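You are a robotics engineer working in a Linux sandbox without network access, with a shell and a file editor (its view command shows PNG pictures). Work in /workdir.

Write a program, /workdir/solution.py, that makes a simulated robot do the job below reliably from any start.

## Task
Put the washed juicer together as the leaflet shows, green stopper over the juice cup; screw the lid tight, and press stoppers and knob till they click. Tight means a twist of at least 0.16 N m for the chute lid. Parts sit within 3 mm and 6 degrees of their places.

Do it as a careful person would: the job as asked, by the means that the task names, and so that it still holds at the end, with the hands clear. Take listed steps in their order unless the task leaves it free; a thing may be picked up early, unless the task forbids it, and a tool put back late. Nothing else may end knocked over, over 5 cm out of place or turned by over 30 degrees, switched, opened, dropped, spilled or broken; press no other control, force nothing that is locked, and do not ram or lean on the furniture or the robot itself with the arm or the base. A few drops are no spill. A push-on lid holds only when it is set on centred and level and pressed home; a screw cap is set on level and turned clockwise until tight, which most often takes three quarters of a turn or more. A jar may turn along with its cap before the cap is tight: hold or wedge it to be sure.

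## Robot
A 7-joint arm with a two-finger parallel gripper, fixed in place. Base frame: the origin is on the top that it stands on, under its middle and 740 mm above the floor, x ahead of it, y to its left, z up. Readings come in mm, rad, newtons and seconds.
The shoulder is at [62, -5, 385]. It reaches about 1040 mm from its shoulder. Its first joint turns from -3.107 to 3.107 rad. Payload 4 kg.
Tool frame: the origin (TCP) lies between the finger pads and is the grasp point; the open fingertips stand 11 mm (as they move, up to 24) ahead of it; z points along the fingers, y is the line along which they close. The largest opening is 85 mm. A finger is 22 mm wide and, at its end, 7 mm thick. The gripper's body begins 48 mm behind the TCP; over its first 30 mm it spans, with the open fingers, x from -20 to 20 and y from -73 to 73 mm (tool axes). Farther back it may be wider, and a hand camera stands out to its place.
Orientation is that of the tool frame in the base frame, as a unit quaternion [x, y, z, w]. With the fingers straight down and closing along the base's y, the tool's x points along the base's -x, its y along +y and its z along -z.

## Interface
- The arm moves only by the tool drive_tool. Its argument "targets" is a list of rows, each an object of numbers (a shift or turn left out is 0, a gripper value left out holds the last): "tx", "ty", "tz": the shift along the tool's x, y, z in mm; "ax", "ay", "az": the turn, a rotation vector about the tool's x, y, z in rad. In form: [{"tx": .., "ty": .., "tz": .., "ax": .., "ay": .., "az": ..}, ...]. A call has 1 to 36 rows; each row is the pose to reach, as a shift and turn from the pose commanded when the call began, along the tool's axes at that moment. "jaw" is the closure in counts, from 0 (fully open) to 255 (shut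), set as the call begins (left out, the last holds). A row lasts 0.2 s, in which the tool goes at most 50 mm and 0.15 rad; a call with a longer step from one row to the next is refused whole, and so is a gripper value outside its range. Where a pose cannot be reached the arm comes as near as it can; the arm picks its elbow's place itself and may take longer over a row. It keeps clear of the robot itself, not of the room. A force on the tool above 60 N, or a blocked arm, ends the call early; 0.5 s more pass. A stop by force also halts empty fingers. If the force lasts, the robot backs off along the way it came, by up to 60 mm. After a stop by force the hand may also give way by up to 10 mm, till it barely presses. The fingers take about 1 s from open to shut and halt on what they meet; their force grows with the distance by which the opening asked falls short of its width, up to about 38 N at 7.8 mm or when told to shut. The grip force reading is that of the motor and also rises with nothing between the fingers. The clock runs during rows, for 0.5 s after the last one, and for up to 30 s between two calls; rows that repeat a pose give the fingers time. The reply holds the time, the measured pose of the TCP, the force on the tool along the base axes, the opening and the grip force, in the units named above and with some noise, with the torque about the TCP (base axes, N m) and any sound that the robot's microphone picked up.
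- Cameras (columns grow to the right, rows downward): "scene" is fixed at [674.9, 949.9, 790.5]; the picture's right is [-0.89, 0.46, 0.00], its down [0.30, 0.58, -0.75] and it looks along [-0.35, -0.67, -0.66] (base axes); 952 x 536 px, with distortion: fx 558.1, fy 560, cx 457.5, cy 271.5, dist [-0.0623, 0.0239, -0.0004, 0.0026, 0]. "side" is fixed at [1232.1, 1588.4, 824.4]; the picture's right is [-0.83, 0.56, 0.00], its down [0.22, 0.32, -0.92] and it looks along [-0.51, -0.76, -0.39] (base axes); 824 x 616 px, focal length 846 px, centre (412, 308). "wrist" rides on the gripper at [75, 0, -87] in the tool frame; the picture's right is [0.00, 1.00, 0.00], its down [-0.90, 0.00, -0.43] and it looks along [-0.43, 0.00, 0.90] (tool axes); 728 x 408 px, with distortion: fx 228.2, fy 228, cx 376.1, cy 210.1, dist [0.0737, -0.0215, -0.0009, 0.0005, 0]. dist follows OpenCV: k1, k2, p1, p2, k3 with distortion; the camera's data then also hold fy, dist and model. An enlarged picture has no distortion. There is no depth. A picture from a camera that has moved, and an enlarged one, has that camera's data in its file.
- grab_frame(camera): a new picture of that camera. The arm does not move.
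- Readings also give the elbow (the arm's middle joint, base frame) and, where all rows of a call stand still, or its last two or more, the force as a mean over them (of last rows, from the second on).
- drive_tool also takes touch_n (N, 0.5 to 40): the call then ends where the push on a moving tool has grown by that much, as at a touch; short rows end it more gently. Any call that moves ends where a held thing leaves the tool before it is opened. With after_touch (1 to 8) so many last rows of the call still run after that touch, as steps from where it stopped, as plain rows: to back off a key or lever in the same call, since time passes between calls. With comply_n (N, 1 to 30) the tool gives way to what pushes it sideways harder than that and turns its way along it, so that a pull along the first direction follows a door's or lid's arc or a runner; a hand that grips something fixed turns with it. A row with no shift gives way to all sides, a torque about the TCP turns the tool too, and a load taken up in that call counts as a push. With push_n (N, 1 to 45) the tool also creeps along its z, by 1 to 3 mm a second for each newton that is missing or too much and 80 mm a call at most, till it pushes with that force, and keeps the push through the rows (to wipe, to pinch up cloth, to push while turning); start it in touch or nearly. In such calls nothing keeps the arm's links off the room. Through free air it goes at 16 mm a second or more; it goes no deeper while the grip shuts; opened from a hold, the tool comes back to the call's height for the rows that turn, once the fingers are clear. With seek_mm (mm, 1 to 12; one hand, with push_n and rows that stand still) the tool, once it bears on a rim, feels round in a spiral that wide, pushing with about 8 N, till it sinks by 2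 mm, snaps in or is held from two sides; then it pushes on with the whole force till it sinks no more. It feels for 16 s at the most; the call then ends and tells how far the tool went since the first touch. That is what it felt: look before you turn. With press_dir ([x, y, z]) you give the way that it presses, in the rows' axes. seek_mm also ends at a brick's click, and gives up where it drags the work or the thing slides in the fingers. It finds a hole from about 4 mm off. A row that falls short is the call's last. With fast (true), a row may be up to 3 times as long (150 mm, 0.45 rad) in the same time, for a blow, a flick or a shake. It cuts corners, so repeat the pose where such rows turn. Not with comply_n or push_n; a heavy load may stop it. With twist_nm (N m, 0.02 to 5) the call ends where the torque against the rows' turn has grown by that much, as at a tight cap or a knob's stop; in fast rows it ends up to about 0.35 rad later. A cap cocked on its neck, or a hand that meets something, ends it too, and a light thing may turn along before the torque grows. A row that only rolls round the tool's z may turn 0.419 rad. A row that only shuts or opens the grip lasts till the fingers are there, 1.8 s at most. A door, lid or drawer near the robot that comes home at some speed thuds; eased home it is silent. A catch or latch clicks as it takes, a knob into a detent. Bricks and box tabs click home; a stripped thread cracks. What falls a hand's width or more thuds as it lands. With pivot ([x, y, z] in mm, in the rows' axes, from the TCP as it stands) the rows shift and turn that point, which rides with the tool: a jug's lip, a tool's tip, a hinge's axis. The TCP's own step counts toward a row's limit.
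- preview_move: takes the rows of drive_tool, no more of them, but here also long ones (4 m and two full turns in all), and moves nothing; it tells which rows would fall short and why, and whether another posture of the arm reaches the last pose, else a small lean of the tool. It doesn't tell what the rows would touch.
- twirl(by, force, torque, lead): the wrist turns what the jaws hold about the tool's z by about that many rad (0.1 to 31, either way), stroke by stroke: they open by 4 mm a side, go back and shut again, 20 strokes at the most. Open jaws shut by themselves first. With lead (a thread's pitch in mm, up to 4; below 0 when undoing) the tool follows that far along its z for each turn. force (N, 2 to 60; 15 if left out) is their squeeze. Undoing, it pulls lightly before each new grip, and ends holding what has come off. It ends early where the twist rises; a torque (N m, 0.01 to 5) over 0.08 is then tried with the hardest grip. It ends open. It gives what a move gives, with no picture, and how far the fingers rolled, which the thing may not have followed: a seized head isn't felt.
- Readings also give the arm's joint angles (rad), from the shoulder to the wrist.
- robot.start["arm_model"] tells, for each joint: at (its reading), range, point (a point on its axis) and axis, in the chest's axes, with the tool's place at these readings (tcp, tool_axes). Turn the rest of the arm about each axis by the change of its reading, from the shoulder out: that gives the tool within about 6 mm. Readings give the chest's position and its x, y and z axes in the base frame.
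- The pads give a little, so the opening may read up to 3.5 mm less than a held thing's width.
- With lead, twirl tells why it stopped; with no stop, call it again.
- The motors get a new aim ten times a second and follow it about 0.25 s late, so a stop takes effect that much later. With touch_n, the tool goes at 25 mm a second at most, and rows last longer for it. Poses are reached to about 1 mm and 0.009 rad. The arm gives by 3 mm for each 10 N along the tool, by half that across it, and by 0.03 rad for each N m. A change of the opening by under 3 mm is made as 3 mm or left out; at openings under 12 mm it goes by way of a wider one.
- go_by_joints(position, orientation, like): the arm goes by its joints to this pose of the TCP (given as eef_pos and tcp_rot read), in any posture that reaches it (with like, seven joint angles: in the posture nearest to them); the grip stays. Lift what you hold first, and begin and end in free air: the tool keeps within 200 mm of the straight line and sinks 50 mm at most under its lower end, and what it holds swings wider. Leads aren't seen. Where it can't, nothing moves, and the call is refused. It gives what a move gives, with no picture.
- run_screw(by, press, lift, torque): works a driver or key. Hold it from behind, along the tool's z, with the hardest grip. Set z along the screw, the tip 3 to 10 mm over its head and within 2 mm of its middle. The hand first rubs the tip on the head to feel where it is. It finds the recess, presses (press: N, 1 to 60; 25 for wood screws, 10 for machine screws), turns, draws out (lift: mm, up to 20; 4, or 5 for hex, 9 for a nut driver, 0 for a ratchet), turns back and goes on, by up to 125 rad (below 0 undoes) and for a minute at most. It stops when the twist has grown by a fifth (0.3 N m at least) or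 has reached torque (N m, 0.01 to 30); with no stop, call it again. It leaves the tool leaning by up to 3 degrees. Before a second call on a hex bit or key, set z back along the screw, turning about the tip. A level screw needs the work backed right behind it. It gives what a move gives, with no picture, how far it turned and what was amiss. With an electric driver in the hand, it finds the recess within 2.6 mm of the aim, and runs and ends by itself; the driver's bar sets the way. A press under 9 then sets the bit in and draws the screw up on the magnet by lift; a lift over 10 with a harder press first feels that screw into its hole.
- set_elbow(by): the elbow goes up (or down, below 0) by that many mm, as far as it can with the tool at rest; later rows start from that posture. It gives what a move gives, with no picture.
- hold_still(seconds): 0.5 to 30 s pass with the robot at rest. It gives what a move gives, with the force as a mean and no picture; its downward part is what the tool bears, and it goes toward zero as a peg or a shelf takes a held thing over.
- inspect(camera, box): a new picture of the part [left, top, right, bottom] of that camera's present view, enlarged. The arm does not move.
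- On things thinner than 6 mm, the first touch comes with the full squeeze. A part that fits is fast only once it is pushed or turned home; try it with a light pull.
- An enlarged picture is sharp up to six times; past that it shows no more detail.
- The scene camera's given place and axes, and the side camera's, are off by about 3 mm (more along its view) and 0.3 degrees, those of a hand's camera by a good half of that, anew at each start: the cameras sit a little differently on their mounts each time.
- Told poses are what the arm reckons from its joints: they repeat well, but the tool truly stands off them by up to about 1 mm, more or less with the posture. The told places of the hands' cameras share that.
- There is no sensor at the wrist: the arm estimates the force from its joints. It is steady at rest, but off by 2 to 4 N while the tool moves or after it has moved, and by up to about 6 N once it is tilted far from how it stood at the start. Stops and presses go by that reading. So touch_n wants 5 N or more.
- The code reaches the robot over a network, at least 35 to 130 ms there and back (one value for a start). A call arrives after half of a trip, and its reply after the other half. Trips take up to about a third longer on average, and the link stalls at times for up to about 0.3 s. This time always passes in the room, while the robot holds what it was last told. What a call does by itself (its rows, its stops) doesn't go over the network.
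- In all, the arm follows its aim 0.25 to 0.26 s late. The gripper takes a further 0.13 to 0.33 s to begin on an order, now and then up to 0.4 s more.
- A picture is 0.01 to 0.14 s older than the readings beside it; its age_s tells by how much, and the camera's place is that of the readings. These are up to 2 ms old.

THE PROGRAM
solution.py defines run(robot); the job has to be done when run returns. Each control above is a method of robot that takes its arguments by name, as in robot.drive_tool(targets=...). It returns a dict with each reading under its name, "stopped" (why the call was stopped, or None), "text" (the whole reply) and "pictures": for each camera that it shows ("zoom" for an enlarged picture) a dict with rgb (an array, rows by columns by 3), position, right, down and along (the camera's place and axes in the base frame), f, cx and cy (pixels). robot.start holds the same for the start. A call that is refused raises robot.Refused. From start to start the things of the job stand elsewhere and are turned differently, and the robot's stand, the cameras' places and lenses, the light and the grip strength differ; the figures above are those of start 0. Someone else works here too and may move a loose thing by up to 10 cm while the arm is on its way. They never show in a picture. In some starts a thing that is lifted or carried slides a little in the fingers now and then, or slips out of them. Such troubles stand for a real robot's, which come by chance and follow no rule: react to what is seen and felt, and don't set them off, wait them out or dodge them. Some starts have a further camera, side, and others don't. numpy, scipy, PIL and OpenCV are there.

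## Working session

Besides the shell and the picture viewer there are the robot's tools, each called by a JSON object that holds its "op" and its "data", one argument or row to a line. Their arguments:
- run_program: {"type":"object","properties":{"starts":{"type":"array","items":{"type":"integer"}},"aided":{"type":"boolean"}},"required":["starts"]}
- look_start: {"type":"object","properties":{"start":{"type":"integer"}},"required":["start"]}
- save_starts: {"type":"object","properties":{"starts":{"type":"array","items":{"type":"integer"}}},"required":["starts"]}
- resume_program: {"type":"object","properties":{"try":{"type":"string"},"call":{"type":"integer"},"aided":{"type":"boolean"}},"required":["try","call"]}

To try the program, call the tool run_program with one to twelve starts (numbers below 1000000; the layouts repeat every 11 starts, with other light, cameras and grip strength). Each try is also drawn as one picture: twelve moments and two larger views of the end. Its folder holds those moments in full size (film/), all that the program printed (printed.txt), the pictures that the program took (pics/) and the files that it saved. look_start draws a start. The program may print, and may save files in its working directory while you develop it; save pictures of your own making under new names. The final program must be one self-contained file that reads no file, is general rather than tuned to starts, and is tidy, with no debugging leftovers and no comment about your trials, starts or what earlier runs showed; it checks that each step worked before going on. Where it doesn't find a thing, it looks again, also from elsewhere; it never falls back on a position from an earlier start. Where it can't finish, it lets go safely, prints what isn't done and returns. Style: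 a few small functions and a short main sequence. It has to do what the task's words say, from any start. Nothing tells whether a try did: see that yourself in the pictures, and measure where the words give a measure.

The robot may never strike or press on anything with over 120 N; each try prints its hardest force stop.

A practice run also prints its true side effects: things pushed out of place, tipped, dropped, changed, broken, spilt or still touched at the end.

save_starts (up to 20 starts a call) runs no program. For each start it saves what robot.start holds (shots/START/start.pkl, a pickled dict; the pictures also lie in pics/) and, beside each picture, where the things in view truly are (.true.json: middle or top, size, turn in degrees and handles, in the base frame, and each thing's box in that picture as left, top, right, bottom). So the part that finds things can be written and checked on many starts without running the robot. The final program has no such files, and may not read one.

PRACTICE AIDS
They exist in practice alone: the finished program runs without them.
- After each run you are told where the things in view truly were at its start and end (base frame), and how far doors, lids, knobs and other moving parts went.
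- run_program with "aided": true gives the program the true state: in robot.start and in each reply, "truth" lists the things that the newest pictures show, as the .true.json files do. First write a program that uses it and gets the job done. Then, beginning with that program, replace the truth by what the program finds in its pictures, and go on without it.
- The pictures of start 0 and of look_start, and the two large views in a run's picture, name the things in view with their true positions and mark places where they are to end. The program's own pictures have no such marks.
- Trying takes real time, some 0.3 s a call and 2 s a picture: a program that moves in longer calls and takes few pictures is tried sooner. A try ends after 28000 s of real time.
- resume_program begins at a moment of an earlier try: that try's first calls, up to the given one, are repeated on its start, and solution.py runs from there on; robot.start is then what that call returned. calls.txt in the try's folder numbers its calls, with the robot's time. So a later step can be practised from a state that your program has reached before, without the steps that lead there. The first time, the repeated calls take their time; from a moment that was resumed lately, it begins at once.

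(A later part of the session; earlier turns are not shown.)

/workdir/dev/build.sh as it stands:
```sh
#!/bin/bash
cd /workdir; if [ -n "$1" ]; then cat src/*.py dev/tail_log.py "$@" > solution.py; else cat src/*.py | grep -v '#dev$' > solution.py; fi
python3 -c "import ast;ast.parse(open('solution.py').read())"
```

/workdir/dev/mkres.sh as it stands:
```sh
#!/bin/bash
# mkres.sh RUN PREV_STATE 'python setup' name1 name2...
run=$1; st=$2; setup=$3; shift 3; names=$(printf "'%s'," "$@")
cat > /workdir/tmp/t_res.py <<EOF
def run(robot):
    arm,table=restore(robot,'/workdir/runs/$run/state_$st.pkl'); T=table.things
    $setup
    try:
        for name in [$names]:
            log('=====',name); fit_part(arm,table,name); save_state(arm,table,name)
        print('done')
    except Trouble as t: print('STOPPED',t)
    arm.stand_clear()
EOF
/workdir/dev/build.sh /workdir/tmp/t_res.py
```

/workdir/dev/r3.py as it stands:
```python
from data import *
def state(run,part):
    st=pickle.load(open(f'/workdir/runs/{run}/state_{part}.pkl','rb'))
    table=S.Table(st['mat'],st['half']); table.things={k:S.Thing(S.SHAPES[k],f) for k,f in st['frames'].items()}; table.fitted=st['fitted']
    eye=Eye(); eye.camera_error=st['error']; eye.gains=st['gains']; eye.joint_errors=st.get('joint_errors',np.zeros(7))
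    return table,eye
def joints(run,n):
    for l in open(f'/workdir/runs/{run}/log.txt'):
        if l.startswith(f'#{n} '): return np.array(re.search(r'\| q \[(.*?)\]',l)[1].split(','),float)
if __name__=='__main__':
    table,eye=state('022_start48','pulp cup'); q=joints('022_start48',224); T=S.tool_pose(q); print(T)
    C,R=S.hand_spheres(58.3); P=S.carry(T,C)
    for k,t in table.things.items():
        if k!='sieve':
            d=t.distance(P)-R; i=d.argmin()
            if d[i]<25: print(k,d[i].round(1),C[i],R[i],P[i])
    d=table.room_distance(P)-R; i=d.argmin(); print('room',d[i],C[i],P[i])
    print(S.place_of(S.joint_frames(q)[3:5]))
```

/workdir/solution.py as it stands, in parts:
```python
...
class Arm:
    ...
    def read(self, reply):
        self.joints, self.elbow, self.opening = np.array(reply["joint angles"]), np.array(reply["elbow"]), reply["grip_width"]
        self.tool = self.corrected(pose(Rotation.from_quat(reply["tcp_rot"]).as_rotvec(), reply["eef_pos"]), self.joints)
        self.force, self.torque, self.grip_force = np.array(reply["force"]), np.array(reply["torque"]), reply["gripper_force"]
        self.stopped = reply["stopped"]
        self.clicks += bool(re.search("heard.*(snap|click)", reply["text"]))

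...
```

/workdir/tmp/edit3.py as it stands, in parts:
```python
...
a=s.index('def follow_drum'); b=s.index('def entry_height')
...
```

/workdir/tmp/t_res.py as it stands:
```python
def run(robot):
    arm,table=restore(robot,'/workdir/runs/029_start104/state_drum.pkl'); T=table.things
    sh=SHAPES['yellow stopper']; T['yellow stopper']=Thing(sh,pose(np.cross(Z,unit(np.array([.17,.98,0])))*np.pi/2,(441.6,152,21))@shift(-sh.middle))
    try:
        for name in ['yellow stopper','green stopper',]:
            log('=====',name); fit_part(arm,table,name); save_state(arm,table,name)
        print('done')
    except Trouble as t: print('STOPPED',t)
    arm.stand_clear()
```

```bash
cd /workdir && dev/mkres.sh 031_start111 "yellow stopper" "T['green stopper']=Thing(SHAPES['green stopper'],shift([329.2,-456.9,39.1])@about(Y,np.pi)); check_base(arm,table); log(T['base'].middle); check_base(arm,table)" "green stopper" seal wiper && sed -i "s/^        print('done')/        check_base(arm,table); print('done')/" tmp/t_res.py && dev/build.sh tmp/t_res.py && tail -12 solution.py
```

```text
    r=Spy(robot).resumed(); arm=Arm(r); r.arm=arm; st=pickle.load(open(path,'rb')); arm.camera_error=st['error']; arm.gains=st['gains']; arm.joint_errors=st.get('joint_errors',np.zeros(7))
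    table=Table(st['mat'],st.get('half',np.array([450.,180]))); table.things={k:Thing(SHAPES[k],f) for k,f in st['frames'].items()}; table.fitted=st['fitted']
    return arm,table
def run(robot):
    arm,table=restore(robot,'/workdir/runs/031_start111/state_yellow stopper.pkl'); T=table.things
    T['green stopper']=Thing(SHAPES['green stopper'],shift([329.2,-456.9,39.1])@about(Y,np.pi)); check_base(arm,table); log(T['base'].middle); check_base(arm,table)
    try:
        for name in ['green stopper','seal','wiper',]:
            log('=====',name); fit_part(arm,table,name); save_state(arm,table,name)
        check_base(arm,table); print('done')
    except Trouble as t: print('STOPPED',t)
    arm.stand_clear()
```

{"op": "resume_program", "data": {
  "try": "031_start111",
  "call": 446,
  "aided": true
}}

```text
start 111: the program ran to its end; ended at 1214 s after 143 calls; force stops 0; side effects: none; picture: runs/032_start111/film.png
truly, at the start (base frame, mm): clear juice cup middle [553.0, -313.0, 55.0], turned -45.0 degrees; black pulp cup middle [-226.0, -491.0, 29.0], turned -81.0 degrees; green froth sieve middle [758.0, -403.0, 23.0], turned -84.0 degrees; juicer drum middle [69.0, -238.0, 40.0], turned -83.0 degrees; orange shaft seal middle [339.0, -363.0, 22.0], turned 92.0 degrees; grey wiper frame middle [-96.0, -335.0, 45.0], turned 164.0 degrees; mesh strainer middle [4.0, -472.0, 52.0], turned -89.0 degrees; brown auger middle [448.0, -429.0, 48.0], turned 30.0 degrees; red hopper middle [710.0, -157.0, 32.0], turned -86.0 degrees; black pusher middle [538.0, -435.0, 59.0], turned -176.0 degrees; mesh brush middle [692.0, -392.0, 61.0], turned 0.0 degrees; green juice stopper middle [284.0, -452.0, 21.0], turned 152.0 degrees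; yellow pulp stopper middle [165.0, -450.0, 21.0], turned 19.0 degrees; chute lid middle [536.0, -135.0, 68.0], turned -113.0 degrees; speed knob middle [89.0, -386.0, 22.0], turned -46.0 degrees
truly, at the end (base frame, mm): clear juice cup middle [411.0, -248.0, 63.0], turned -131.0 degrees; black pulp cup middle [210.0, -240.0, 67.0], turned -145.0 degrees; green froth sieve middle [411.0, -249.0, 100.0], turned 142.0 degrees; juicer drum middle [310.0, -248.0, 155.0], turned -1.0 degrees; orange shaft seal middle [310.0, -248.0, 137.0], turned 105.0 degrees; grey wiper frame middle [310.0, -247.0, 164.0], turned 133.0 degrees; mesh strainer middle [4.0, -472.0, 52.0], turned -89.0 degrees; brown auger middle [448.0, -429.0, 48.0], turned 30.0 degrees; red hopper middle [710.0, -157.0, 32.0], turned -86.0 degrees; black pusher middle [538.0, -435.0, 59.0], turned -176.0 degrees; mesh brush middle [188.0, -193.0, 69.0], turned 93.0 degrees; green juice stopper middle [391.0, -250.0, 163.0], turned -125.0 degrees; yellow pulp stopper middle [229.0, -246.0, 163.0], turned -156.0 degrees; chute lid middle [536.0, -135.0, 68.0], turned -113.0 degrees; speed knob middle [432.0, -193.0, 32.0], turned 29.0 degrees; juicer motor base middle [310.0, -248.0, 88.0], turned 0.0 degrees
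done
```

```bash
cd /workdir && grep -v "^#" runs/032_start111/log.txt | cut -c1-200 | head -70; ls runs/032_start111 | head -30
```

```text
base [13.58  4.59  0.  ] [ 0.   0.  -0.3] [0.54] [0.16]
kept base_01
[ 311.05 -247.96   88.  ]
base [-0.45 -0.06  0.  ] [0.   0.   0.05] [0.59] [0.57]
kept base_02
===== green stopper
study green stopper [0.73] [ 329.69 -457.08   25.41] [-0.01 -0.01 -1.  ]
plan green stopper 8 inf
plan green stopper 0 12.8
plan via 8 [-0.89 -0.47  0.  ] 27.2
plan green stopper 0 12.7
plan via 8 [-0.87 -0.49  0.  ] 27.1
plan green stopper 0 12.8
plan via 8 [0.89 0.47 0.  ] 27.2
plan green stopper 0 12.7
plan via 8 [0.87 0.49 0.  ] 27.1
plan green stopper 0 15.1
plan via 8 [-0.47  0.89  0.  ] 29.3
plan green stopper 0 15.1
plan via 8 [-0.49  0.87  0.  ] 29.3
plan green stopper 0 13.6
plan via 8 [ 0.47 -0.89  0.  ] 29.4
doubtful [] []
before green stopper 0.67 0.67 [0. 0. 0.] [ 329.69 -457.08   25.58] [-0.01 -0.01 -1.  ]
held green stopper correction [0.03 0.64 0.09]
down off [-0.19  0.48  1.18]
study green stopper [0.72] [ 305.01 -430.59   20.8 ] [-0.87 -0.5  -0.02]
plan green stopper 8 12.7
doubtful [] []
before green stopper 0.6 0.6 [0. 0. 0.] [ 305.01 -430.59   21.2 ] [-0.87 -0.5  -0.02]
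held green stopper correction [-0.03  0.23 -0.04]
drum turned -0.7
aim drum [ 1.13 -0.82 -0.03]
kept load_03
slid? -0.1 5.36
down off [-0.04 -0.13  2.09]
study green stopper [0.75] [ 393.35 -250.6   163.7 ] [-0. -0.  1.]
drum turned -0.1
measured green stopper [0.73 0.73 0.73 0.73] [1.27 0.   0.03] [-0.04  0.06  0.  ] tilt 0.1
aim green stopper [-0.    0.23  0.01]
pressed green stopper 1 [ 2.6  2.8 42.7] [ 0.79 -0.21 -3.32]
STATE green stopper call 81 cpu 159
===== seal
study seal [0.57] [ 340.03 -363.15   22.  ] [0. 0. 1.]
plan seal 10 6.3
doubtful [] []
before seal 0.45 0.45 [0. 0. 0.] [ 340.03 -363.15   22.  ] [0. 0. 1.]
held seal correction [-0.04  0.01  0.04]
aim base [-0.61 -0.08 -0.02]
kept load_04
slid? 0.1 4.01
down off [-0.62  0.31 -1.01]
study seal [0.54] [ 310.58 -248.21  137.7 ] [ 0. -0.  1.]
measured seal [0.55 0.55 0.55 0.5 ] [-0.4  -0.29 -0.99] [-0.56  0.09 -0.  ] tilt 0.6
STATE seal call 111 cpu 181
===== wiper
study wiper [0.69] [ -95.08 -335.54   44.45] [0. 0. 1.]
plan wiper 10 5.5
doubtful [] []
before wiper 0.62 0.62 [0. 0. 0.] [ -95.08 -335.54   45.12] [0. 0. 1.]
held wiper correction [-0.02 -0.25  0.05]
aim drum [-0.76  1.24 -0.16]
kept load_05
slid? 0.0 5.78
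down off [-0.22  0.64  0.07]
study wiper [0.72] [ 310.35 -247.66  164.33] [ 0. -0.  1.]
measured wiper [0.65 0.65 0.64 0.63] [-0.68  1.14  0.56] [-0.13  0.01  0.  ] tilt 0.1
STATE wiper call 136 cpu 206
base [-0.21 -0.06  0.  ] [0.   0.   0.03] [0.55] [0.54]
kept base_06
base_01.pkl
base_02.pkl
base_06.pkl
calls.txt
film
film.png
load_03.pkl
load_04.pkl
load_05.pkl
log.txt
pics
printed.txt
solution.py
state_green stopper.pkl
state_seal.pkl
state_wiper.pkl
```

```bash
cd /workdir && cp -r src tmp/src_033 && dev/build.sh && wc -l solution.py && grep -nE "log\(|keep\(|dump\(|#dev|open\(|pickle|truth|watch" solution.py; awk 'length>150' solution.py | wc -l; awk '{print length}' solution.py | sort -n | tail -3; python3 -m pyflakes solution.py 2>&1 | head; python3 - <<'EOF'
import ast,re,builtins
src=open('/workdir/solution.py').read(); t=ast.parse(src)
defs=[n.name for n in ast.walk(t) if isinstance(n,(ast.FunctionDef,ast.ClassDef))]
tops=[x.id for n in t.body if isinstance(n,ast.Assign) for tg in n.targets for x in ast.walk(tg) if isinstance(x,ast.Name)]
imps=[a.asname or a.name for n in t.body if isinstance(n,(ast.Import,ast.ImportFrom)) for a in n.names]
print('unused',[d for d in set(defs+tops+imps) if len(re.findall(r'\b'+d+r'\b',src))<2])
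stored={n.id for n in ast.walk(t) if isinstance(n,ast.Name) and isinstance(n.ctx,ast.Store)}|{a.arg for n in ast.walk(t) if isinstance(n,ast.arguments) for a in n.args+n.kwonlyargs+[x for x in (n.vararg,n.kwarg) if x]}|{n.name for n in ast.walk(t) if isinstance(n,ast.ExceptHandler)}
print('undefined',{n.id for n in ast.walk(t) if isinstance(n,ast.Name) and isinstance(n.ctx,ast.Load)}-stored-set(defs)-set(imps)-set(dir(builtins)))
print(len(defs), max((n.end_lineno-n.lineno+1,n.name) for n in ast.walk(t) if isinstance(n,ast.FunctionDef)))
EOF
tail -60 solution.py
```

```text
1773 solution.py
297:COLOURS = {  # the usual log(red / green), log(blue / green) and log(brightness / the mat's), and how much they vary
388:        red, green, blue = np.moveaxis(np.log(self.smooth + 8), -1, 0)
389:        return np.dstack([red - green, blue - green, np.maximum(np.max([red, green, blue], 0) - np.log(np.float32(MAT_COLOUR[2])), -1.4)])
431:    blueness = np.log(blue / red)
0
144
145
150
python3.13: No module named pyflakes
unused []
undefined set()
200 (19, 'viewpoint')
    elif how and not arm.clicks:
        (press_knob if how == "press" else press_stopper)(arm, table, name)
        if not arm.clicks:
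            raise Trouble("it has not clicked")


# ---------------------------------------------------------------- the job

def face_robot(table, name):
    """The seal is the same both ways up: the end that is easier to reach counts as its top."""
    thing = table.things[name]
    if name == "seal" and axis_of(thing.frame) @ (2 * Z + unit((SHOULDER - thing.middle) * [1, 1, 0])) < 0:
        table.things[name] = Thing(thing.shape, thing.frame @ pose(X * np.pi, Z * thing.shape.height))


def recover(arm, table):
    """Takes what is still in the fingers back to where it came from, lowers it till it bears, and lets go."""
    with suppress(Trouble, arm.robot.Refused):
        if arm.load:
            put_down(arm, table, arm.origin)
    with suppress(Trouble, arm.robot.Refused):
        if arm.load:
            arm.glide(shift(-Z * (arm.carried.corners[:, 2].min() + 4)) @ arm.tool, step=4, touch_n=7)
    with suppress(Trouble, arm.robot.Refused):
        let_go(arm, table)
        check_base(arm, table)


def fit_part(arm, table, name):
    """Looks at a part and moves it until it is seen in its place, then makes it fast."""
    arm.clicks, table.mishaps = 0, []
    for attempt in range(16):
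        try:
            if attempt in (7, 12) and name in table.things and not near_goal(table, name):
                look_again(arm, table, [name])
            views = study(arm, table, name)
            face_robot(table, name)
            if seating(table, name, views) is not None:
                finish(arm, table, name, views)
                table.fitted.append(name)
                return
            advance(arm, table, name, views, wary=attempt < 5)
        except (Trouble, arm.robot.Refused) as trouble:
            print(f"{name}: {trouble}")
            table.mishaps.append(table.heading)
            recover(arm, table)
    raise Trouble(f"the {name} does not go into its place")


def run(robot):
    arm, to_do = Arm(robot), list(PARTS)
    try:
        table = look_over_table(arm)
        while to_do:
            fit_part(arm, table, to_do[0])
            to_do.pop(0)
        print("The juicer is put together.")
    except (Trouble, robot.Refused) as trouble:
        print(f"Stopped, because {trouble}. Not done: {', '.join(to_do)}.")
    arm.stand_clear()
```

{"op": "run_program", "data": {
  "starts": [121,122,123,124,125,126,127,128,129,130,131],
  "aided": false
}}

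```text
start 121: the program ran to its end; ended at 2132 s after 816 calls; force stops 0; side effects: none; picture: runs/033_start121/film.png
truly, at the start (base frame, mm): clear juice cup middle [421.0, 72.0, 55.0], turned -2.0 degrees; black pulp cup middle [520.0, -215.0, 55.0], turned 103.0 degrees; green froth sieve middle [525.0, 506.0, 27.0], turned 40.0 degrees; juicer drum middle [198.0, -204.0, 40.0], turned -97.0 degrees; orange shaft seal middle [491.0, 4.0, 22.0], turned -166.0 degrees; grey wiper frame middle [412.0, -236.0, 45.0], turned 8.0 degrees; mesh strainer middle [452.0, -70.0, 52.0], turned 101.0 degrees; brown auger middle [523.0, 290.0, 48.0], turned -133.0 degrees; red hopper middle [218.0, 476.0, 32.0], turned -143.0 degrees; black pusher middle [391.0, 594.0, 19.0], turned -161.0 degrees; mesh brush middle [442.0, 492.0, 61.0], turned 90.0 degrees; green juice stopper middle [378.0, -128.0, 21.0], turned 99.0 degrees; yellow pulp stopper middle [425.0, 136.0, 21.0], turned -162.0 degrees; chute lid middle [237.0, 327.0, 68.0], turned 90.0 degrees; speed knob middle [552.0, -45.0, 13.0], turned 96.0 degrees; juicer motor base middle [302.0, 97.0, 88.0], turned 90.0 degrees
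truly, at the end (base frame, mm): clear juice cup middle [302.0, 197.0, 63.0], turned 133.0 degrees; black pulp cup middle [302.0, -3.0, 63.0], turned 88.0 degrees; green froth sieve middle [302.0, 199.0, 100.0], turned -65.0 degrees; juicer drum middle [301.0, 98.0, 155.0], turned 91.0 degrees; orange shaft seal middle [491.0, 4.0, 22.0], turned -166.0 degrees; grey wiper frame middle [412.0, -236.0, 45.0], turned 8.0 degrees; mesh strainer middle [452.0, -70.0, 52.0], turned 101.0 degrees; brown auger middle [523.0, 290.0, 48.0], turned -133.0 degrees; red hopper middle [218.0, 476.0, 32.0], turned -143.0 degrees; black pusher middle [391.0, 594.0, 19.0], turned -161.0 degrees; mesh brush middle [247.0, -25.0, 69.0], turned 88.0 degrees; green juice stopper middle [309.0, 165.0, 158.0], turned -34.0 degrees; yellow pulp stopper middle [302.0, 17.0, 163.0], turned -101.0 degrees; chute lid middle [237.0, 327.0, 68.0], turned 90.0 degrees; speed knob middle [247.0, 219.0, 32.0], turned -15.0 degrees; juicer motor base middle [302.0, 97.0, 88.0], turned 90.0 degrees
green stopper: it has not clicked
green stopper: it has moved
green stopper: it is not where I last saw it
green stopper: the fingers closed to 10.4 mm
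green stopper: it has moved
green stopper: it is not where I last saw it
green stopper: it has moved
green stopper: the fingers closed to 1.2 mm
green stopper: the fingers closed to 2.3 mm
green stopper: the fingers closed to 1.7 mm
green stopper: it has not clicked
green stopper: it is not where I last saw it
green stopper: the fingers closed to 2.9 mm
Stopped, because the green stopper does not go into its place. Not done: green stopper, seal, wiper, strainer, auger, lid, hopper, pusher.

start 122: the program ran to its end; ended at 1370 s after 577 calls; force stops 0; side effects: none; picture: runs/033_start122/film.png
truly, at the start (base frame, mm): clear juice cup middle [553.0, -313.0, 55.0], turned -45.0 degrees; black pulp cup middle [-226.0, -491.0, 29.0], turned -81.0 degrees; green froth sieve middle [758.0, -403.0, 23.0], turned -84.0 degrees; juicer drum middle [69.0, -238.0, 40.0], turned -83.0 degrees; orange shaft seal middle [339.0, -363.0, 22.0], turned 92.0 degrees; grey wiper frame middle [-96.0, -335.0, 45.0], turned 164.0 degrees; mesh strainer middle [4.0, -472.0, 52.0], turned -89.0 degrees; brown auger middle [448.0, -429.0, 48.0], turned 30.0 degrees; red hopper middle [710.0, -157.0, 32.0], turned -86.0 degrees; black pusher middle [538.0, -435.0, 59.0], turned -176.0 degrees; mesh brush middle [692.0, -392.0, 61.0], turned 0.0 degrees; green juice stopper middle [284.0, -452.0, 21.0], turned 152.0 degrees; yellow pulp stopper middle [165.0, -450.0, 21.0], turned 19.0 degrees; chute lid middle [536.0, -135.0, 68.0], turned -113.0 degrees; speed knob middle [89.0, -386.0, 22.0], turned -46.0 degrees; juicer motor base middle [297.0, -252.0, 88.0], turned 0.0 degrees
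truly, at the end (base frame, mm): clear juice cup middle [396.0, -252.0, 63.0], turned 61.0 degrees; black pulp cup middle [197.0, -252.0, 63.0], turned 151.0 degrees; green froth sieve middle [397.0, -252.0, 100.0], turned 113.0 degrees; juicer drum middle [296.0, -252.0, 155.0], turned 1.0 degrees; orange shaft seal middle [296.0, -252.0, 137.0], turned -164.0 degrees; grey wiper frame middle [295.0, -252.0, 164.0], turned 75.0 degrees; mesh strainer middle [296.0, -252.0, 171.0], turned 166.0 degrees; brown auger middle [297.0, -252.0, 183.0], turned -30.0 degrees; red hopper middle [297.0, -252.0, 275.0], turned -86.0 degrees; black pusher middle [297.0, -252.0, 271.0], turned -176.0 degrees; mesh brush middle [175.0, -197.0, 69.0], turned 90.0 degrees; green juice stopper middle [377.0, -251.0, 163.0], turned 42.0 degrees; yellow pulp stopper middle [215.0, -253.0, 163.0], turned -155.0 degrees; chute lid middle [296.0, -252.0, 226.0], turned 82.0 degrees; speed knob middle [419.0, -197.0, 32.0], turned 14.0 degrees; juicer motor base middle [297.0, -252.0, 88.0], turned 0.0 degrees
sieve: the fingers closed to 54.0 mm
The juicer is put together.

start 123: the program ran to its end; ended at 1158 s after 510 calls; force stops 0; side effects: none; picture: runs/033_start123/film.png
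truly, at the start (base frame, mm): clear juice cup middle [518.0, 507.0, 55.0], turned -142.0 degrees; black pulp cup middle [430.0, -280.0, 55.0], turned -74.0 degrees; green froth sieve middle [366.0, 617.0, 21.0], turned -113.0 degrees; juicer drum middle [198.0, -188.0, 40.0], turned 100.0 degrees; orange shaft seal middle [482.0, 231.0, 22.0], turned -128.0 degrees; grey wiper frame middle [365.0, -142.0, 45.0], turned -178.0 degrees; mesh strainer middle [519.0, -82.0, 52.0], turned 36.0 degrees; brown auger middle [463.0, 351.0, 48.0], turned 5.0 degrees; red hopper middle [189.0, 514.0, 32.0], turned 84.0 degrees; black pusher middle [401.0, 499.0, 59.0], turned 92.0 degrees; mesh brush middle [442.0, 542.0, 61.0], turned 90.0 degrees; green juice stopper middle [335.0, -227.0, 21.0], turned 37.0 degrees; yellow pulp stopper middle [452.0, 184.0, 21.0], turned -177.0 degrees; chute lid middle [237.0, 377.0, 68.0], turned 90.0 degrees; speed knob middle [513.0, 43.0, 22.0], turned -56.0 degrees; juicer motor base middle [302.0, 147.0, 88.0], turned 90.0 degrees
truly, at the end (base frame, mm): clear juice cup middle [303.0, 247.0, 63.0], turned -22.0 degrees; black pulp cup middle [302.0, 47.0, 63.0], turned -88.0 degrees; green froth sieve middle [302.0, 248.0, 100.0], turned 99.0 degrees; juicer drum middle [302.0, 147.0, 155.0], turned 91.0 degrees; orange shaft seal middle [302.0, 147.0, 137.0], turned -129.0 degrees; grey wiper frame middle [301.0, 147.0, 164.0], turned -162.0 degrees; mesh strainer middle [302.0, 148.0, 171.0], turned 82.0 degrees; brown auger middle [302.0, 147.0, 183.0], turned -160.0 degrees; red hopper middle [302.0, 146.0, 275.0], turned -169.0 degrees; black pusher middle [302.0, 147.0, 271.0], turned -175.0 degrees; mesh brush middle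 [248.0, 25.0, 69.0], turned 105.0 degrees; green juice stopper middle [301.0, 228.0, 163.0], turned 111.0 degrees; yellow pulp stopper middle [303.0, 66.0, 163.0], turned -69.0 degrees; chute lid middle [302.0, 147.0, 226.0], turned 1.0 degrees; speed knob middle [247.0, 269.0, 32.0], turned 46.0 degrees; juicer motor base middle [302.0, 147.0, 88.0], turned 90.0 degrees
The juicer is put together.

start 124: the program ran to its end; ended at 1735 s after 834 calls; force stops 1, the hardest at 60 N; side effects: none; picture: runs/033_start124/film.png
truly, at the start (base frame, mm): clear juice cup middle [481.0, 438.0, 55.0], turned 176.0 degrees; black pulp cup middle [528.0, -193.0, 55.0], turned -46.0 degrees; green froth sieve middle [512.0, 715.0, 21.0], turned -102.0 degrees; juicer drum middle [292.0, -53.0, 40.0], turned 90.0 degrees; orange shaft seal middle [480.0, 250.0, 22.0], turned -15.0 degrees; grey wiper frame middle [427.0, -53.0, 45.0], turned 90.0 degrees; mesh strainer middle [542.0, -32.0, 52.0], turned -2.0 degrees; brown auger middle [504.0, 565.0, 48.0], turned -76.0 degrees; red hopper middle [287.0, 622.0, 32.0], turned 90.0 degrees; black pusher middle [396.0, 633.0, 59.0], turned 4.0 degrees; mesh brush middle [492.0, 642.0, 61.0], turned 90.0 degrees; green juice stopper middle [590.0, 54.0, 13.0], turned 4.0 degrees; yellow pulp stopper middle [482.0, 371.0, 21.0], turned -165.0 degrees; chute lid middle [257.0, 497.0, 68.0], turned 7.0 degrees; speed knob middle [448.0, 43.0, 22.0], turned 173.0 degrees; juicer motor base middle [352.0, 247.0, 88.0], turned 90.0 degrees
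truly, at the end (base frame, mm): clear juice cup middle [353.0, 347.0, 63.0], turned -67.0 degrees; black pulp cup middle [353.0, 148.0, 63.0], turned 119.0 degrees; green froth sieve middle [353.0, 347.0, 100.0], turned -33.0 degrees; juicer drum middle [353.0, 247.0, 155.0], turned 91.0 degrees; orange shaft seal middle [353.0, 247.0, 137.0], turned -32.0 degrees; grey wiper frame middle [354.0, 247.0, 164.0], turned -30.0 degrees; mesh strainer middle [353.0, 248.0, 171.0], turned -91.0 degrees; brown auger middle [353.0, 247.0, 183.0], turned 14.0 degrees; red hopper middle [352.0, 247.0, 275.0], turned 105.0 degrees; black pusher middle [353.0, 247.0, 271.0], turned -111.0 degrees; mesh brush middle [298.0, 125.0, 69.0], turned 156.0 degrees; green juice stopper middle [352.0, 328.0, 163.0], turned 94.0 degrees; yellow pulp stopper middle [354.0, 166.0, 163.0], turned 8.0 degrees; chute lid middle [353.0, 247.0, 226.0], turned -169.0 degrees; speed knob middle [297.0, 369.0, 32.0], turned -111.0 degrees; juicer motor base middle [352.0, 247.0, 88.0], turned 90.0 degrees
juice cup: it slipped out of the fingers
sieve: it slipped out of the fingers
hopper: it does not go in
pusher: it slid in the fingers
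pusher: it slipped out of the fingers
The juicer is put together.

start 125: the program ran to its end; ended at 1504 s after 683 calls; force stops 0; side effects: none; picture: runs/033_start125/film.png
truly, at the start (base frame, mm): clear juice cup middle [575.0, 73.0, 55.0], turned 66.0 degrees; black pulp cup middle [219.0, -510.0, 55.0], turned -56.0 degrees; green froth sieve middle [727.0, 224.0, 25.0], turned 56.0 degrees; juicer drum middle [57.0, -272.0, 40.0], turned -133.0 degrees; orange shaft seal middle [656.0, -118.0, 11.0], turned 45.0 degrees; grey wiper frame middle [100.0, -417.0, 45.0], turned -130.0 degrees; mesh strainer middle [225.0, -358.0, 52.0], turned 62.0 degrees; brown auger middle [598.0, -47.0, 48.0], turned 148.0 degrees; red hopper middle [602.0, 240.0, 32.0], turned 132.0 degrees; black pusher middle [655.0, 8.0, 59.0], turned -154.0 degrees; mesh brush middle [731.0, 106.0, 61.0], turned 45.0 degrees; green juice stopper middle [312.0, -377.0, 21.0], turned 175.0 degrees; yellow pulp stopper middle [354.0, -253.0, 21.0], turned -110.0 degrees; chute lid middle [477.0, 158.0, 68.0], turned 133.0 degrees; speed knob middle [503.0, -225.0, 22.0], turned 11.0 degrees; juicer motor base middle [353.0, -74.0, 88.0], turned 45.0 degrees
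truly, at the end (base frame, mm): clear juice cup middle [424.0, -4.0, 63.0], turned 97.0 degrees; black pulp cup middle [283.0, -145.0, 63.0], turned -71.0 degrees; green froth sieve middle [424.0, -6.0, 100.0], turned -134.0 degrees; juicer drum middle [353.0, -75.0, 155.0], turned 46.0 degrees; orange shaft seal middle [353.0, -75.0, 137.0], turned 104.0 degrees; grey wiper frame middle [353.0, -75.0, 164.0], turned -71.0 degrees; mesh strainer middle [352.0, -74.0, 171.0], turned 63.0 degrees; brown auger middle [353.0, -75.0, 183.0], turned 13.0 degrees; red hopper middle [353.0, -75.0, 275.0], turned 104.0 degrees; black pusher middle [353.0, -75.0, 271.0], turned -137.0 degrees; mesh brush middle [227.0, -122.0, 69.0], turned 69.0 degrees; green juice stopper middle [409.0, -16.0, 163.0], turned -51.0 degrees; yellow pulp stopper middle [296.0, -133.0, 163.0], turned -143.0 degrees; chute lid middle [353.0, -75.0, 226.0], turned 74.0 degrees; speed knob middle [400.0, 51.0, 32.0], turned 101.0 degrees; juicer motor base middle [353.0, -74.0, 88.0], turned 45.0 degrees
drum: it slid in the fingers
green stopper: it slipped out of the fingers
pusher: it slid in the fingers
The juicer is put together.

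start 126: the program ran to its end; ended at 1198 s after 546 calls; force stops 0; side effects: none; picture: runs/033_start126/film.png
truly, at the start (base frame, mm): clear juice cup middle [556.0, 463.0, 55.0], turned 54.0 degrees; black pulp cup middle [396.0, -100.0, 55.0], turned -104.0 degrees; green froth sieve middle [434.0, 519.0, 27.0], turned -165.0 degrees; juicer drum middle [276.0, -167.0, 40.0], turned 99.0 degrees; orange shaft seal middle [462.0, 313.0, 22.0], turned 159.0 degrees; grey wiper frame middle [422.0, -241.0, 45.0], turned -87.0 degrees; mesh strainer middle [546.0, 146.0, 52.0], turned -170.0 degrees; brown auger middle [575.0, 338.0, 48.0], turned 43.0 degrees; red hopper middle [287.0, 522.0, 32.0], turned 90.0 degrees; black pusher middle [469.0, 645.0, 19.0], turned 24.0 degrees; mesh brush middle [492.0, 542.0, 61.0], turned 90.0 degrees; green juice stopper middle [549.0, -162.0, 21.0], turned 139.0 degrees; yellow pulp stopper middle [483.0, 218.0, 21.0], turned -142.0 degrees; chute lid middle [287.0, 377.0, 68.0], turned 90.0 degrees; speed knob middle [475.0, -147.0, 22.0], turned -135.0 degrees; leaflet middle [126.0, 407.0, 133.0], turned 90.0 degrees
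truly, at the end (base frame, mm): clear juice cup middle [353.0, 248.0, 63.0], turned 39.0 degrees; black pulp cup middle [352.0, 46.0, 63.0], turned 78.0 degrees; green froth sieve middle [354.0, 249.0, 100.0], turned 75.0 degrees; juicer drum middle [353.0, 147.0, 155.0], turned 91.0 degrees; orange shaft seal middle [353.0, 147.0, 137.0], turned 132.0 degrees; grey wiper frame middle [354.0, 148.0, 164.0], turned 123.0 degrees; mesh strainer middle [353.0, 148.0, 171.0], turned 100.0 degrees; brown auger middle [352.0, 146.0, 183.0], turned 147.0 degrees; red hopper middle [353.0, 147.0, 275.0], turned 59.0 degrees; black pusher middle [353.0, 146.0, 271.0], turned 135.0 degrees; mesh brush middle [298.0, 25.0, 69.0], turned -79.0 degrees; green juice stopper middle [352.0, 228.0, 163.0], turned 116.0 degrees; yellow pulp stopper middle [354.0, 66.0, 163.0], turned -106.0 degrees; chute lid middle [353.0, 147.0, 226.0], turned -104.0 degrees; speed knob middle [297.0, 269.0, 32.0], turned -60.0 degrees; juicer motor base middle [352.0, 147.0, 88.0], turned 90.0 degrees
pulp cup: it is not where I last saw it
The juicer is put together.

start 127: the program ran to its end; ended at 1355 s after 613 calls; force stops 0; side effects: none; picture: runs/033_start127/film.png
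truly, at the start (base frame, mm): clear juice cup middle [895.0, 73.0, 55.0], turned 11.0 degrees; black pulp cup middle [104.0, -499.0, 29.0], turned 121.0 degrees; green froth sieve middle [818.0, 189.0, 22.0], turned -124.0 degrees; juicer drum middle [112.0, -249.0, 40.0], turned -111.0 degrees; orange shaft seal middle [670.0, -107.0, 22.0], turned -100.0 degrees; grey wiper frame middle [303.0, -272.0, 45.0], turned -46.0 degrees; mesh strainer middle [211.0, -374.0, 52.0], turned 52.0 degrees; brown auger middle [517.0, -176.0, 48.0], turned 156.0 degrees; red hopper middle [632.0, 277.0, 32.0], turned 95.0 degrees; black pusher middle [711.0, -47.0, 59.0], turned 55.0 degrees; mesh brush middle [802.0, 106.0, 61.0], turned 45.0 degrees; green juice stopper middle [581.0, -82.0, 21.0], turned 159.0 degrees; yellow pulp stopper middle [640.0, -128.0, 21.0], turned 103.0 degrees; chute lid middle [540.0, 134.0, 68.0], turned 45.0 degrees; speed knob middle [630.0, 47.0, 22.0], turned 142.0 degrees; juicer motor base middle [424.0, -74.0, 88.0], turned 45.0 degrees
truly, at the end (base frame, mm): clear juice cup middle [495.0, -4.0, 63.0], turned -135.0 degrees; black pulp cup middle [354.0, -145.0, 63.0], turned -68.0 degrees; green froth sieve middle [496.0, -4.0, 100.0], turned -52.0 degrees; juicer drum middle [425.0, -74.0, 155.0], turned 45.0 degrees; orange shaft seal middle [424.0, -74.0, 137.0], turned -68.0 degrees; grey wiper frame middle [426.0, -75.0, 164.0], turned 178.0 degrees; mesh strainer middle [425.0, -74.0, 171.0], turned 22.0 degrees; brown auger middle [424.0, -73.0, 183.0], turned -126.0 degrees; red hopper middle [425.0, -74.0, 275.0], turned 80.0 degrees; black pusher middle [426.0, -74.0, 271.0], turned -34.0 degrees; mesh brush middle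 [299.0, -122.0, 69.0], turned -127.0 degrees; green juice stopper middle [482.0, -16.0, 163.0], turned 89.0 degrees; yellow pulp stopper middle [368.0, -131.0, 163.0], turned -113.0 degrees; chute lid middle [425.0, -74.0, 226.0], turned -30.0 degrees; speed knob middle [471.0, 51.0, 32.0], turned 52.0 degrees; juicer motor base middle [424.0, -74.0, 88.0], turned 45.0 degrees
juice cup: it slid in the fingers
The juicer is put together.

start 128: the program ran to its end; ended at 1296 s after 583 calls; force stops 0; side effects: none; picture: runs/033_start128/film.png
truly, at the start (base frame, mm): clear juice cup middle [651.0, 78.0, 55.0], turned 113.0 degrees; black pulp cup middle [294.0, -513.0, 55.0], turned 112.0 degrees; green froth sieve middle [742.0, 154.0, 27.0], turned 177.0 degrees; juicer drum middle [180.0, -202.0, 40.0], turned 44.0 degrees; orange shaft seal middle [657.0, -190.0, 11.0], turned 46.0 degrees; grey wiper frame middle [302.0, -265.0, 45.0], turned -50.0 degrees; mesh strainer middle [327.0, -405.0, 52.0], turned -47.0 degrees; brown auger middle [688.0, -46.0, 48.0], turned -127.0 degrees; red hopper middle [626.0, 261.0, 32.0], turned 83.0 degrees; black pusher middle [776.0, 11.0, 59.0], turned 179.0 degrees; mesh brush middle [802.0, 106.0, 61.0], turned 45.0 degrees; green juice stopper middle [183.0, -423.0, 21.0], turned 131.0 degrees; yellow pulp stopper middle [467.0, -200.0, 21.0], turned 132.0 degrees; chute lid middle [540.0, 134.0, 68.0], turned 45.0 degrees; speed knob middle [539.0, -302.0, 15.0], turned 87.0 degrees; juicer motor base middle [424.0, -74.0, 88.0], turned 45.0 degrees
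truly, at the end (base frame, mm): clear juice cup middle [494.0, -4.0, 63.0], turned -112.0 degrees; black pulp cup middle [353.0, -146.0, 63.0], turned -158.0 degrees; green froth sieve middle [493.0, -4.0, 100.0], turned -167.0 degrees; juicer drum middle [424.0, -75.0, 155.0], turned 46.0 degrees; orange shaft seal middle [424.0, -74.0, 137.0], turned -136.0 degrees; grey wiper frame middle [425.0, -75.0, 164.0], turned -168.0 degrees; mesh strainer middle [424.0, -75.0, 171.0], turned -104.0 degrees; brown auger middle [423.0, -74.0, 183.0], turned -158.0 degrees; red hopper middle [424.0, -76.0, 275.0], turned 69.0 degrees; black pusher middle [424.0, -76.0, 271.0], turned 75.0 degrees; mesh brush middle [298.0, -122.0, 69.0], turned 135.0 degrees; green juice stopper middle [481.0, -17.0, 163.0], turned 86.0 degrees; yellow pulp stopper middle [368.0, -133.0, 163.0], turned -92.0 degrees; chute lid middle [424.0, -75.0, 226.0], turned 16.0 degrees; speed knob middle [471.0, 51.0, 32.0], turned 59.0 degrees; juicer motor base middle [424.0, -74.0, 88.0], turned 45.0 degrees
pusher: it slid in the fingers
The juicer is put together.

start 129: the program ran to its end; ended at 1299 s after 586 calls; force stops 0; side effects: none; picture: runs/033_start129/film.png
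truly, at the start (base frame, mm): clear juice cup middle [615.0, 216.0, 55.0], turned -8.0 degrees; black pulp cup middle [578.0, -326.0, 29.0], turned 3.0 degrees; green froth sieve middle [588.0, 426.0, 27.0], turned -88.0 degrees; juicer drum middle [381.0, -204.0, 40.0], turned -168.0 degrees; orange shaft seal middle [570.0, 353.0, 22.0], turned -153.0 degrees; grey wiper frame middle [513.0, -51.0, 45.0], turned -175.0 degrees; mesh strainer middle [640.0, -84.0, 52.0], turned 53.0 degrees; brown auger middle [674.0, 328.0, 48.0], turned -82.0 degrees; red hopper middle [387.0, 572.0, 32.0], turned 90.0 degrees; black pusher middle [511.0, 451.0, 59.0], turned -29.0 degrees; mesh brush middle [592.0, 592.0, 61.0], turned 90.0 degrees; green juice stopper middle [680.0, 83.0, 21.0], turned 91.0 degrees; yellow pulp stopper middle [550.0, 510.0, 21.0], turned -121.0 degrees; chute lid middle [387.0, 427.0, 68.0], turned 90.0 degrees; speed knob middle [696.0, 24.0, 10.0], turned -10.0 degrees; juicer motor base middle [452.0, 197.0, 88.0], turned 90.0 degrees
truly, at the end (base frame, mm): clear juice cup middle [453.0, 297.0, 63.0], turned 157.0 degrees; black pulp cup middle [452.0, 97.0, 63.0], turned -173.0 degrees; green froth sieve middle [452.0, 298.0, 100.0], turned -165.0 degrees; juicer drum middle [453.0, 197.0, 155.0], turned 89.0 degrees; orange shaft seal middle [453.0, 197.0, 137.0], turned -63.0 degrees; grey wiper frame middle [453.0, 198.0, 164.0], turned 18.0 degrees; mesh strainer middle [453.0, 197.0, 171.0], turned 127.0 degrees; brown auger middle [452.0, 198.0, 183.0], turned 173.0 degrees; red hopper middle [453.0, 198.0, 275.0], turned -62.0 degrees; black pusher middle [453.0, 197.0, 271.0], turned -45.0 degrees; mesh brush middle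 [398.0, 75.0, 69.0], turned 124.0 degrees; green juice stopper middle [454.0, 278.0, 163.0], turned 114.0 degrees; yellow pulp stopper middle [452.0, 116.0, 163.0], turned -115.0 degrees; chute lid middle [453.0, 197.0, 226.0], turned -32.0 degrees; speed knob middle [397.0, 319.0, 32.0], turned 126.0 degrees; juicer motor base middle [452.0, 197.0, 88.0], turned 90.0 degrees
brush: it slid in the fingers
The juicer is put together.

start 130: the program ran to its end; ended at 1250 s after 579 calls; force stops 0; side effects: none; picture: runs/033_start130/film.png
truly, at the start (base frame, mm): clear juice cup middle [569.0, 305.0, 55.0], turned 179.0 degrees; black pulp cup middle [408.0, -236.0, 55.0], turned -51.0 degrees; green froth sieve middle [400.0, 598.0, 27.0], turned 146.0 degrees; juicer drum middle [268.0, -138.0, 40.0], turned -90.0 degrees; orange shaft seal middle [561.0, 116.0, 22.0], turned 82.0 degrees; grey wiper frame middle [552.0, 18.0, 45.0], turned 134.0 degrees; mesh strainer middle [569.0, -275.0, 47.0], turned 26.0 degrees; brown auger middle [575.0, 635.0, 48.0], turned 159.0 degrees; red hopper middle [254.0, 580.0, 32.0], turned 58.0 degrees; black pusher middle [548.0, 476.0, 59.0], turned -35.0 degrees; mesh brush middle [492.0, 592.0, 61.0], turned 90.0 degrees; green juice stopper middle [533.0, -184.0, 21.0], turned -161.0 degrees; yellow pulp stopper middle [569.0, 365.0, 21.0], turned -110.0 degrees; chute lid middle [287.0, 427.0, 68.0], turned 90.0 degrees; speed knob middle [393.0, 491.0, 22.0], turned 134.0 degrees
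truly, at the end (base frame, mm): clear juice cup middle [352.0, 297.0, 63.0], turned -121.0 degrees; black pulp cup middle [352.0, 96.0, 63.0], turned 159.0 degrees; green froth sieve middle [353.0, 298.0, 100.0], turned 40.0 degrees; juicer drum middle [352.0, 196.0, 155.0], turned 90.0 degrees; orange shaft seal middle [352.0, 196.0, 137.0], turned 50.0 degrees; grey wiper frame middle [352.0, 195.0, 164.0], turned -16.0 degrees; mesh strainer middle [352.0, 195.0, 171.0], turned -112.0 degrees; brown auger middle [352.0, 197.0, 183.0], turned -155.0 degrees; red hopper middle [353.0, 196.0, 275.0], turned 27.0 degrees; black pusher middle [353.0, 196.0, 271.0], turned -111.0 degrees; mesh brush middle [298.0, 75.0, 69.0], turned -75.0 degrees; green juice stopper middle [352.0, 277.0, 163.0], turned 103.0 degrees; yellow pulp stopper middle [353.0, 115.0, 163.0], turned -59.0 degrees; chute lid middle [352.0, 196.0, 226.0], turned 15.0 degrees; speed knob middle [297.0, 319.0, 32.0], turned -81.0 degrees; juicer motor base middle [352.0, 197.0, 88.0], turned 90.0 degrees
green stopper: the strainer had moved
The juicer is put together.

start 131: the program ran to its end; ended at 1429 s after 649 calls; force stops 0; side effects: none; picture: runs/033_start131/film.png
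truly, at the start (base frame, mm): clear juice cup middle [583.0, -154.0, 55.0], turned -44.0 degrees; black pulp cup middle [443.0, -292.0, 55.0], turned 124.0 degrees; green froth sieve middle [696.0, 177.0, 27.0], turned 96.0 degrees; juicer drum middle [98.0, -244.0, 40.0], turned 45.0 degrees; orange shaft seal middle [396.0, -382.0, 11.0], turned -135.0 degrees; grey wiper frame middle [125.0, -408.0, 45.0], turned -123.0 degrees; mesh strainer middle [256.0, -471.0, 52.0], turned 40.0 degrees; brown auger middle [601.0, -7.0, 48.0], turned -156.0 degrees; red hopper middle [566.0, 279.0, 32.0], turned 179.0 degrees; black pusher middle [862.0, 119.0, 19.0], turned -48.0 degrees; mesh brush middle [731.0, 106.0, 61.0], turned 45.0 degrees; green juice stopper middle [300.0, -343.0, 21.0], turned 57.0 degrees; yellow pulp stopper middle [697.0, -4.0, 21.0], turned 167.0 degrees; chute lid middle [503.0, 84.0, 68.0], turned 134.0 degrees; speed knob middle [491.0, -245.0, 22.0], turned -88.0 degrees; juicer motor base middle [353.0, -74.0, 88.0], turned 45.0 degrees
truly, at the end (base frame, mm): clear juice cup middle [423.0, -4.0, 63.0], turned 60.0 degrees; black pulp cup middle [282.0, -145.0, 63.0], turned 64.0 degrees; green froth sieve middle [422.0, -4.0, 100.0], turned 6.0 degrees; juicer drum middle [352.0, -75.0, 155.0], turned 45.0 degrees; orange shaft seal middle [352.0, -74.0, 137.0], turned -149.0 degrees; grey wiper frame middle [352.0, -75.0, 164.0], turned 12.0 degrees; mesh strainer middle [352.0, -75.0, 171.0], turned 70.0 degrees; brown auger middle [353.0, -74.0, 183.0], turned 69.0 degrees; red hopper middle [353.0, -75.0, 275.0], turned 149.0 degrees; black pusher middle [353.0, -75.0, 271.0], turned -47.0 degrees; mesh brush middle [227.0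, -121.0, 69.0], turned 75.0 degrees; green juice stopper middle [410.0, -18.0, 163.0], turned 47.0 degrees; yellow pulp stopper middle [295.0, -132.0, 163.0], turned -141.0 degrees; chute lid middle [352.0, -75.0, 226.0], turned 59.0 degrees; speed knob middle [400.0, 51.0, 32.0], turned 2.0 degrees; juicer motor base middle [353.0, -74.0, 88.0], turned 45.0 degrees
juice cup: it slid in the fingers
yellow stopper: it slid in the fingers
The juicer is put together.
```

```bash
cd /workdir && cp solution.py tmp/solution_033.py && ls runs/033_start121 runs/033_start121/film; ls runs/033_start121/pics | wc -l; ls runs/033_start121/pics | tail -4; sed -n '290,480p' runs/033_start121/calls.txt | awk '{printf "%s:%s:%s  ", $1,$2,substr($4,1,3)}'; echo; cat dev/r4.py
```

```text
runs/033_start121:
calls.txt
film
film.png
pics
printed.txt
solution.py

runs/033_start121/film:
00_0s.png
01_71s.png
02_159s.png
03_198s.png
04_306s.png
05_430s.png
06_613s.png
07_936s.png
08_1331s.png
09_1582s.png
10_1848s.png
11_2132s.png
588
867_zoom.json
867_zoom.png
869_zoom.json
869_zoom.png
290:680.5:dri  291:680.6:ins  292:684.6:dri  293:686.6:dri  294:686.7:ins  295:712.9:dri  296:713.0:ins  297:713.4:ins  298:715.0:dri  299:716.0:dri  300:719.0:dri  301:720.1:dri  302:722.0:dri  303:722.1:ins  304:723.5:dri  305:726.5:set  306:732.6:dri  307:732.7:ins  308:733.2:ins  309:735.0:dri  310:736.0:dri  311:737.7:dri  312:738.8:dri  313:740.0:dri  314:741.4:dri  315:744.9:dri  316:745.0:ins  317:748.0:dri  318:748.1:ins  319:754.4:dri  320:755.2:dri  321:755.3:ins  322:757.4:dri  323:758.6:dri  324:759.9:dri  325:761.1:dri  326:762.3:dri  327:763.5:dri  328:764.7:dri  329:765.9:dri  330:767.2:dri  331:768.4:dri  332:769.6:dri  333:770.8:dri  334:772.5:dri  335:773.5:dri  336:774.9:dri  337:777.2:dri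  338:777.3:ins  339:781.5:dri  340:781.6:ins  341:785.3:dri  342:785.4:ins  343:789.0:dri  344:789.1:ins  345:804.8:dri  346:807.2:dri  347:807.3:ins  348:807.8:ins  349:809.5:dri  350:812.7:dri  351:813.8:dri  352:814.8:dri  353:815.8:dri  354:817.4:dri  355:817.5:ins  356:818.9:dri  357:820.4:dri  358:820.5:ins  359:821.0:ins  360:822.8:dri  361:824.4:dri  362:825.6:dri  363:827.0:dri  364:828.9:dri  365:831.9:go_  366:832.9:dri  367:833.0:ins  368:836.1:dri  369:836.2:ins  370:868.8:dri  371:869.0:ins  372:869.5:ins  373:871.2:dri  374:876.0:dri  375:876.1:ins  376:880.8:dri  377:880.9:ins  378:884.9:dri  379:885.0:ins  380:889.3:dri  381:889.4:ins  382:896.1:dri  383:896.2:ins  384:898.5:dri  385:898.6:ins  386:900.4:dri  387:900.5:ins  388:902.3:dri  389:902.4:ins  390:935.8:dri  391:937.0:dri  392:937.2:ins  393:939.3:dri  394:939.4:ins  395:941.6:dri  396:941.7:ins  397:943.8:dri  398:943.9:ins  399:947.7:dri  400:948.9:dri  401:949.0:ins  402:951.1:dri  403:951.3:ins  404:953.4:dri  405:953.6:ins  406:984.6:dri  407:984.7:ins  408:986.9:dri  409:987.0:ins  410:989.3:dri  411:989.4:ins  412:991.6:dri  413:991.8:ins  414:993.8:dri  415:994.0:ins  416:996.1:dri  417:996.2:ins  418:998.0:dri  419:998.1:ins  420:1000.2:dri  421:1000.3:ins  422:1031.8:dri  423:1034.9:dri  424:1035.0:ins  425:1039.0:dri  426:1039.2:ins  427:1043.5:dri  428:1043.6:ins  429:1045.7:dri  430:1045.8:ins  431:1047.9:dri  432:1048.0:ins  433:1050.2:dri  434:1050.3:ins  435:1052.6:dri  436:1052.7:ins  437:1054.8:dri  438:1054.9:ins  439:1056.6:dri  440:1056.7:ins  441:1058.5:dri  442:1058.7:ins  443:1060.5:dri  444:1060.6:ins  445:1064.7:dri  446:1065.9:dri  447:1066.0:ins  448:1069.2:set  449:1071.2:dri  450:1071.3:ins  451:1102.3:dri  452:1102.5:ins  453:1104.9:dri  454:1105.0:ins  455:1107.1:dri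  456:1107.2:ins  457:1109.5:dri  458:1109.6:ins  459:1111.7:dri  460:1111.8:ins  461:1114.1:dri  462:1114.2:ins  463:1117.8:dri  464:1119.0:dri  465:1119.1:ins  466:1121.3:dri  467:1121.4:ins  468:1153.7:dri  469:1153.9:ins  470:1157.9:dri  471:1158.0:ins  472:1172.0:dri  473:1172.2:ins  474:1172.7:ins  475:1174.4:dri  476:1175.5:dri  477:1178.5:dri  478:1179.5:dri  479:1180.5:dri  480:1181.6:dri  
from r3 import *
def picname(run,n):
    # n-th call of the log -> picture file
    k=0
    for l in open(f'/workdir/runs/{run}/log.txt'):
        if re.match(r'#\d+ (inspe|grab_)',l):
            k+=1
            if l.startswith(f'#{n} '): return sorted(glob.glob(f'/workdir/runs/{run}/pics/*_zoom.png'))[k-1]
def view(run,n,eye):
    q=eye.joints
    for l in open(f'/workdir/runs/{run}/log.txt'):
        m=re.search(r'\| q \[(.*?)\]',l)
        if m: eye.joints=np.array(m[1].split(','),float)
        if l.startswith(f'#{n} '): break
    return S.View(pic(picname(run,n)),eye)
def first_views(run,eye,count=18):
    fs=sorted(glob.glob(f'/workdir/runs/{run}/pics/*_zoom.png')); out=[]
    for l in open(f'/workdir/runs/{run}/log.txt'):
        m=re.search(r'\| q \[(.*?)\]',l)
        if m: eye.joints=np.array(m[1].split(','),float)
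        if re.match(r'#\d+ (inspe|grab_)',l):
            out.append(S.View(pic(fs[len(out)]),eye))
            if len(out)==count: return out
if __name__=='__main__':
    run=sys.argv[1]; ims=[cv2.resize(pic(picname(run,int(n)))['rgb'],None,fx=.75,fy=.75,interpolation=cv2.INTER_AREA) for n in sys.argv[2:]]
    sheet(ims,2,'a.png',sys.argv[2:])
```

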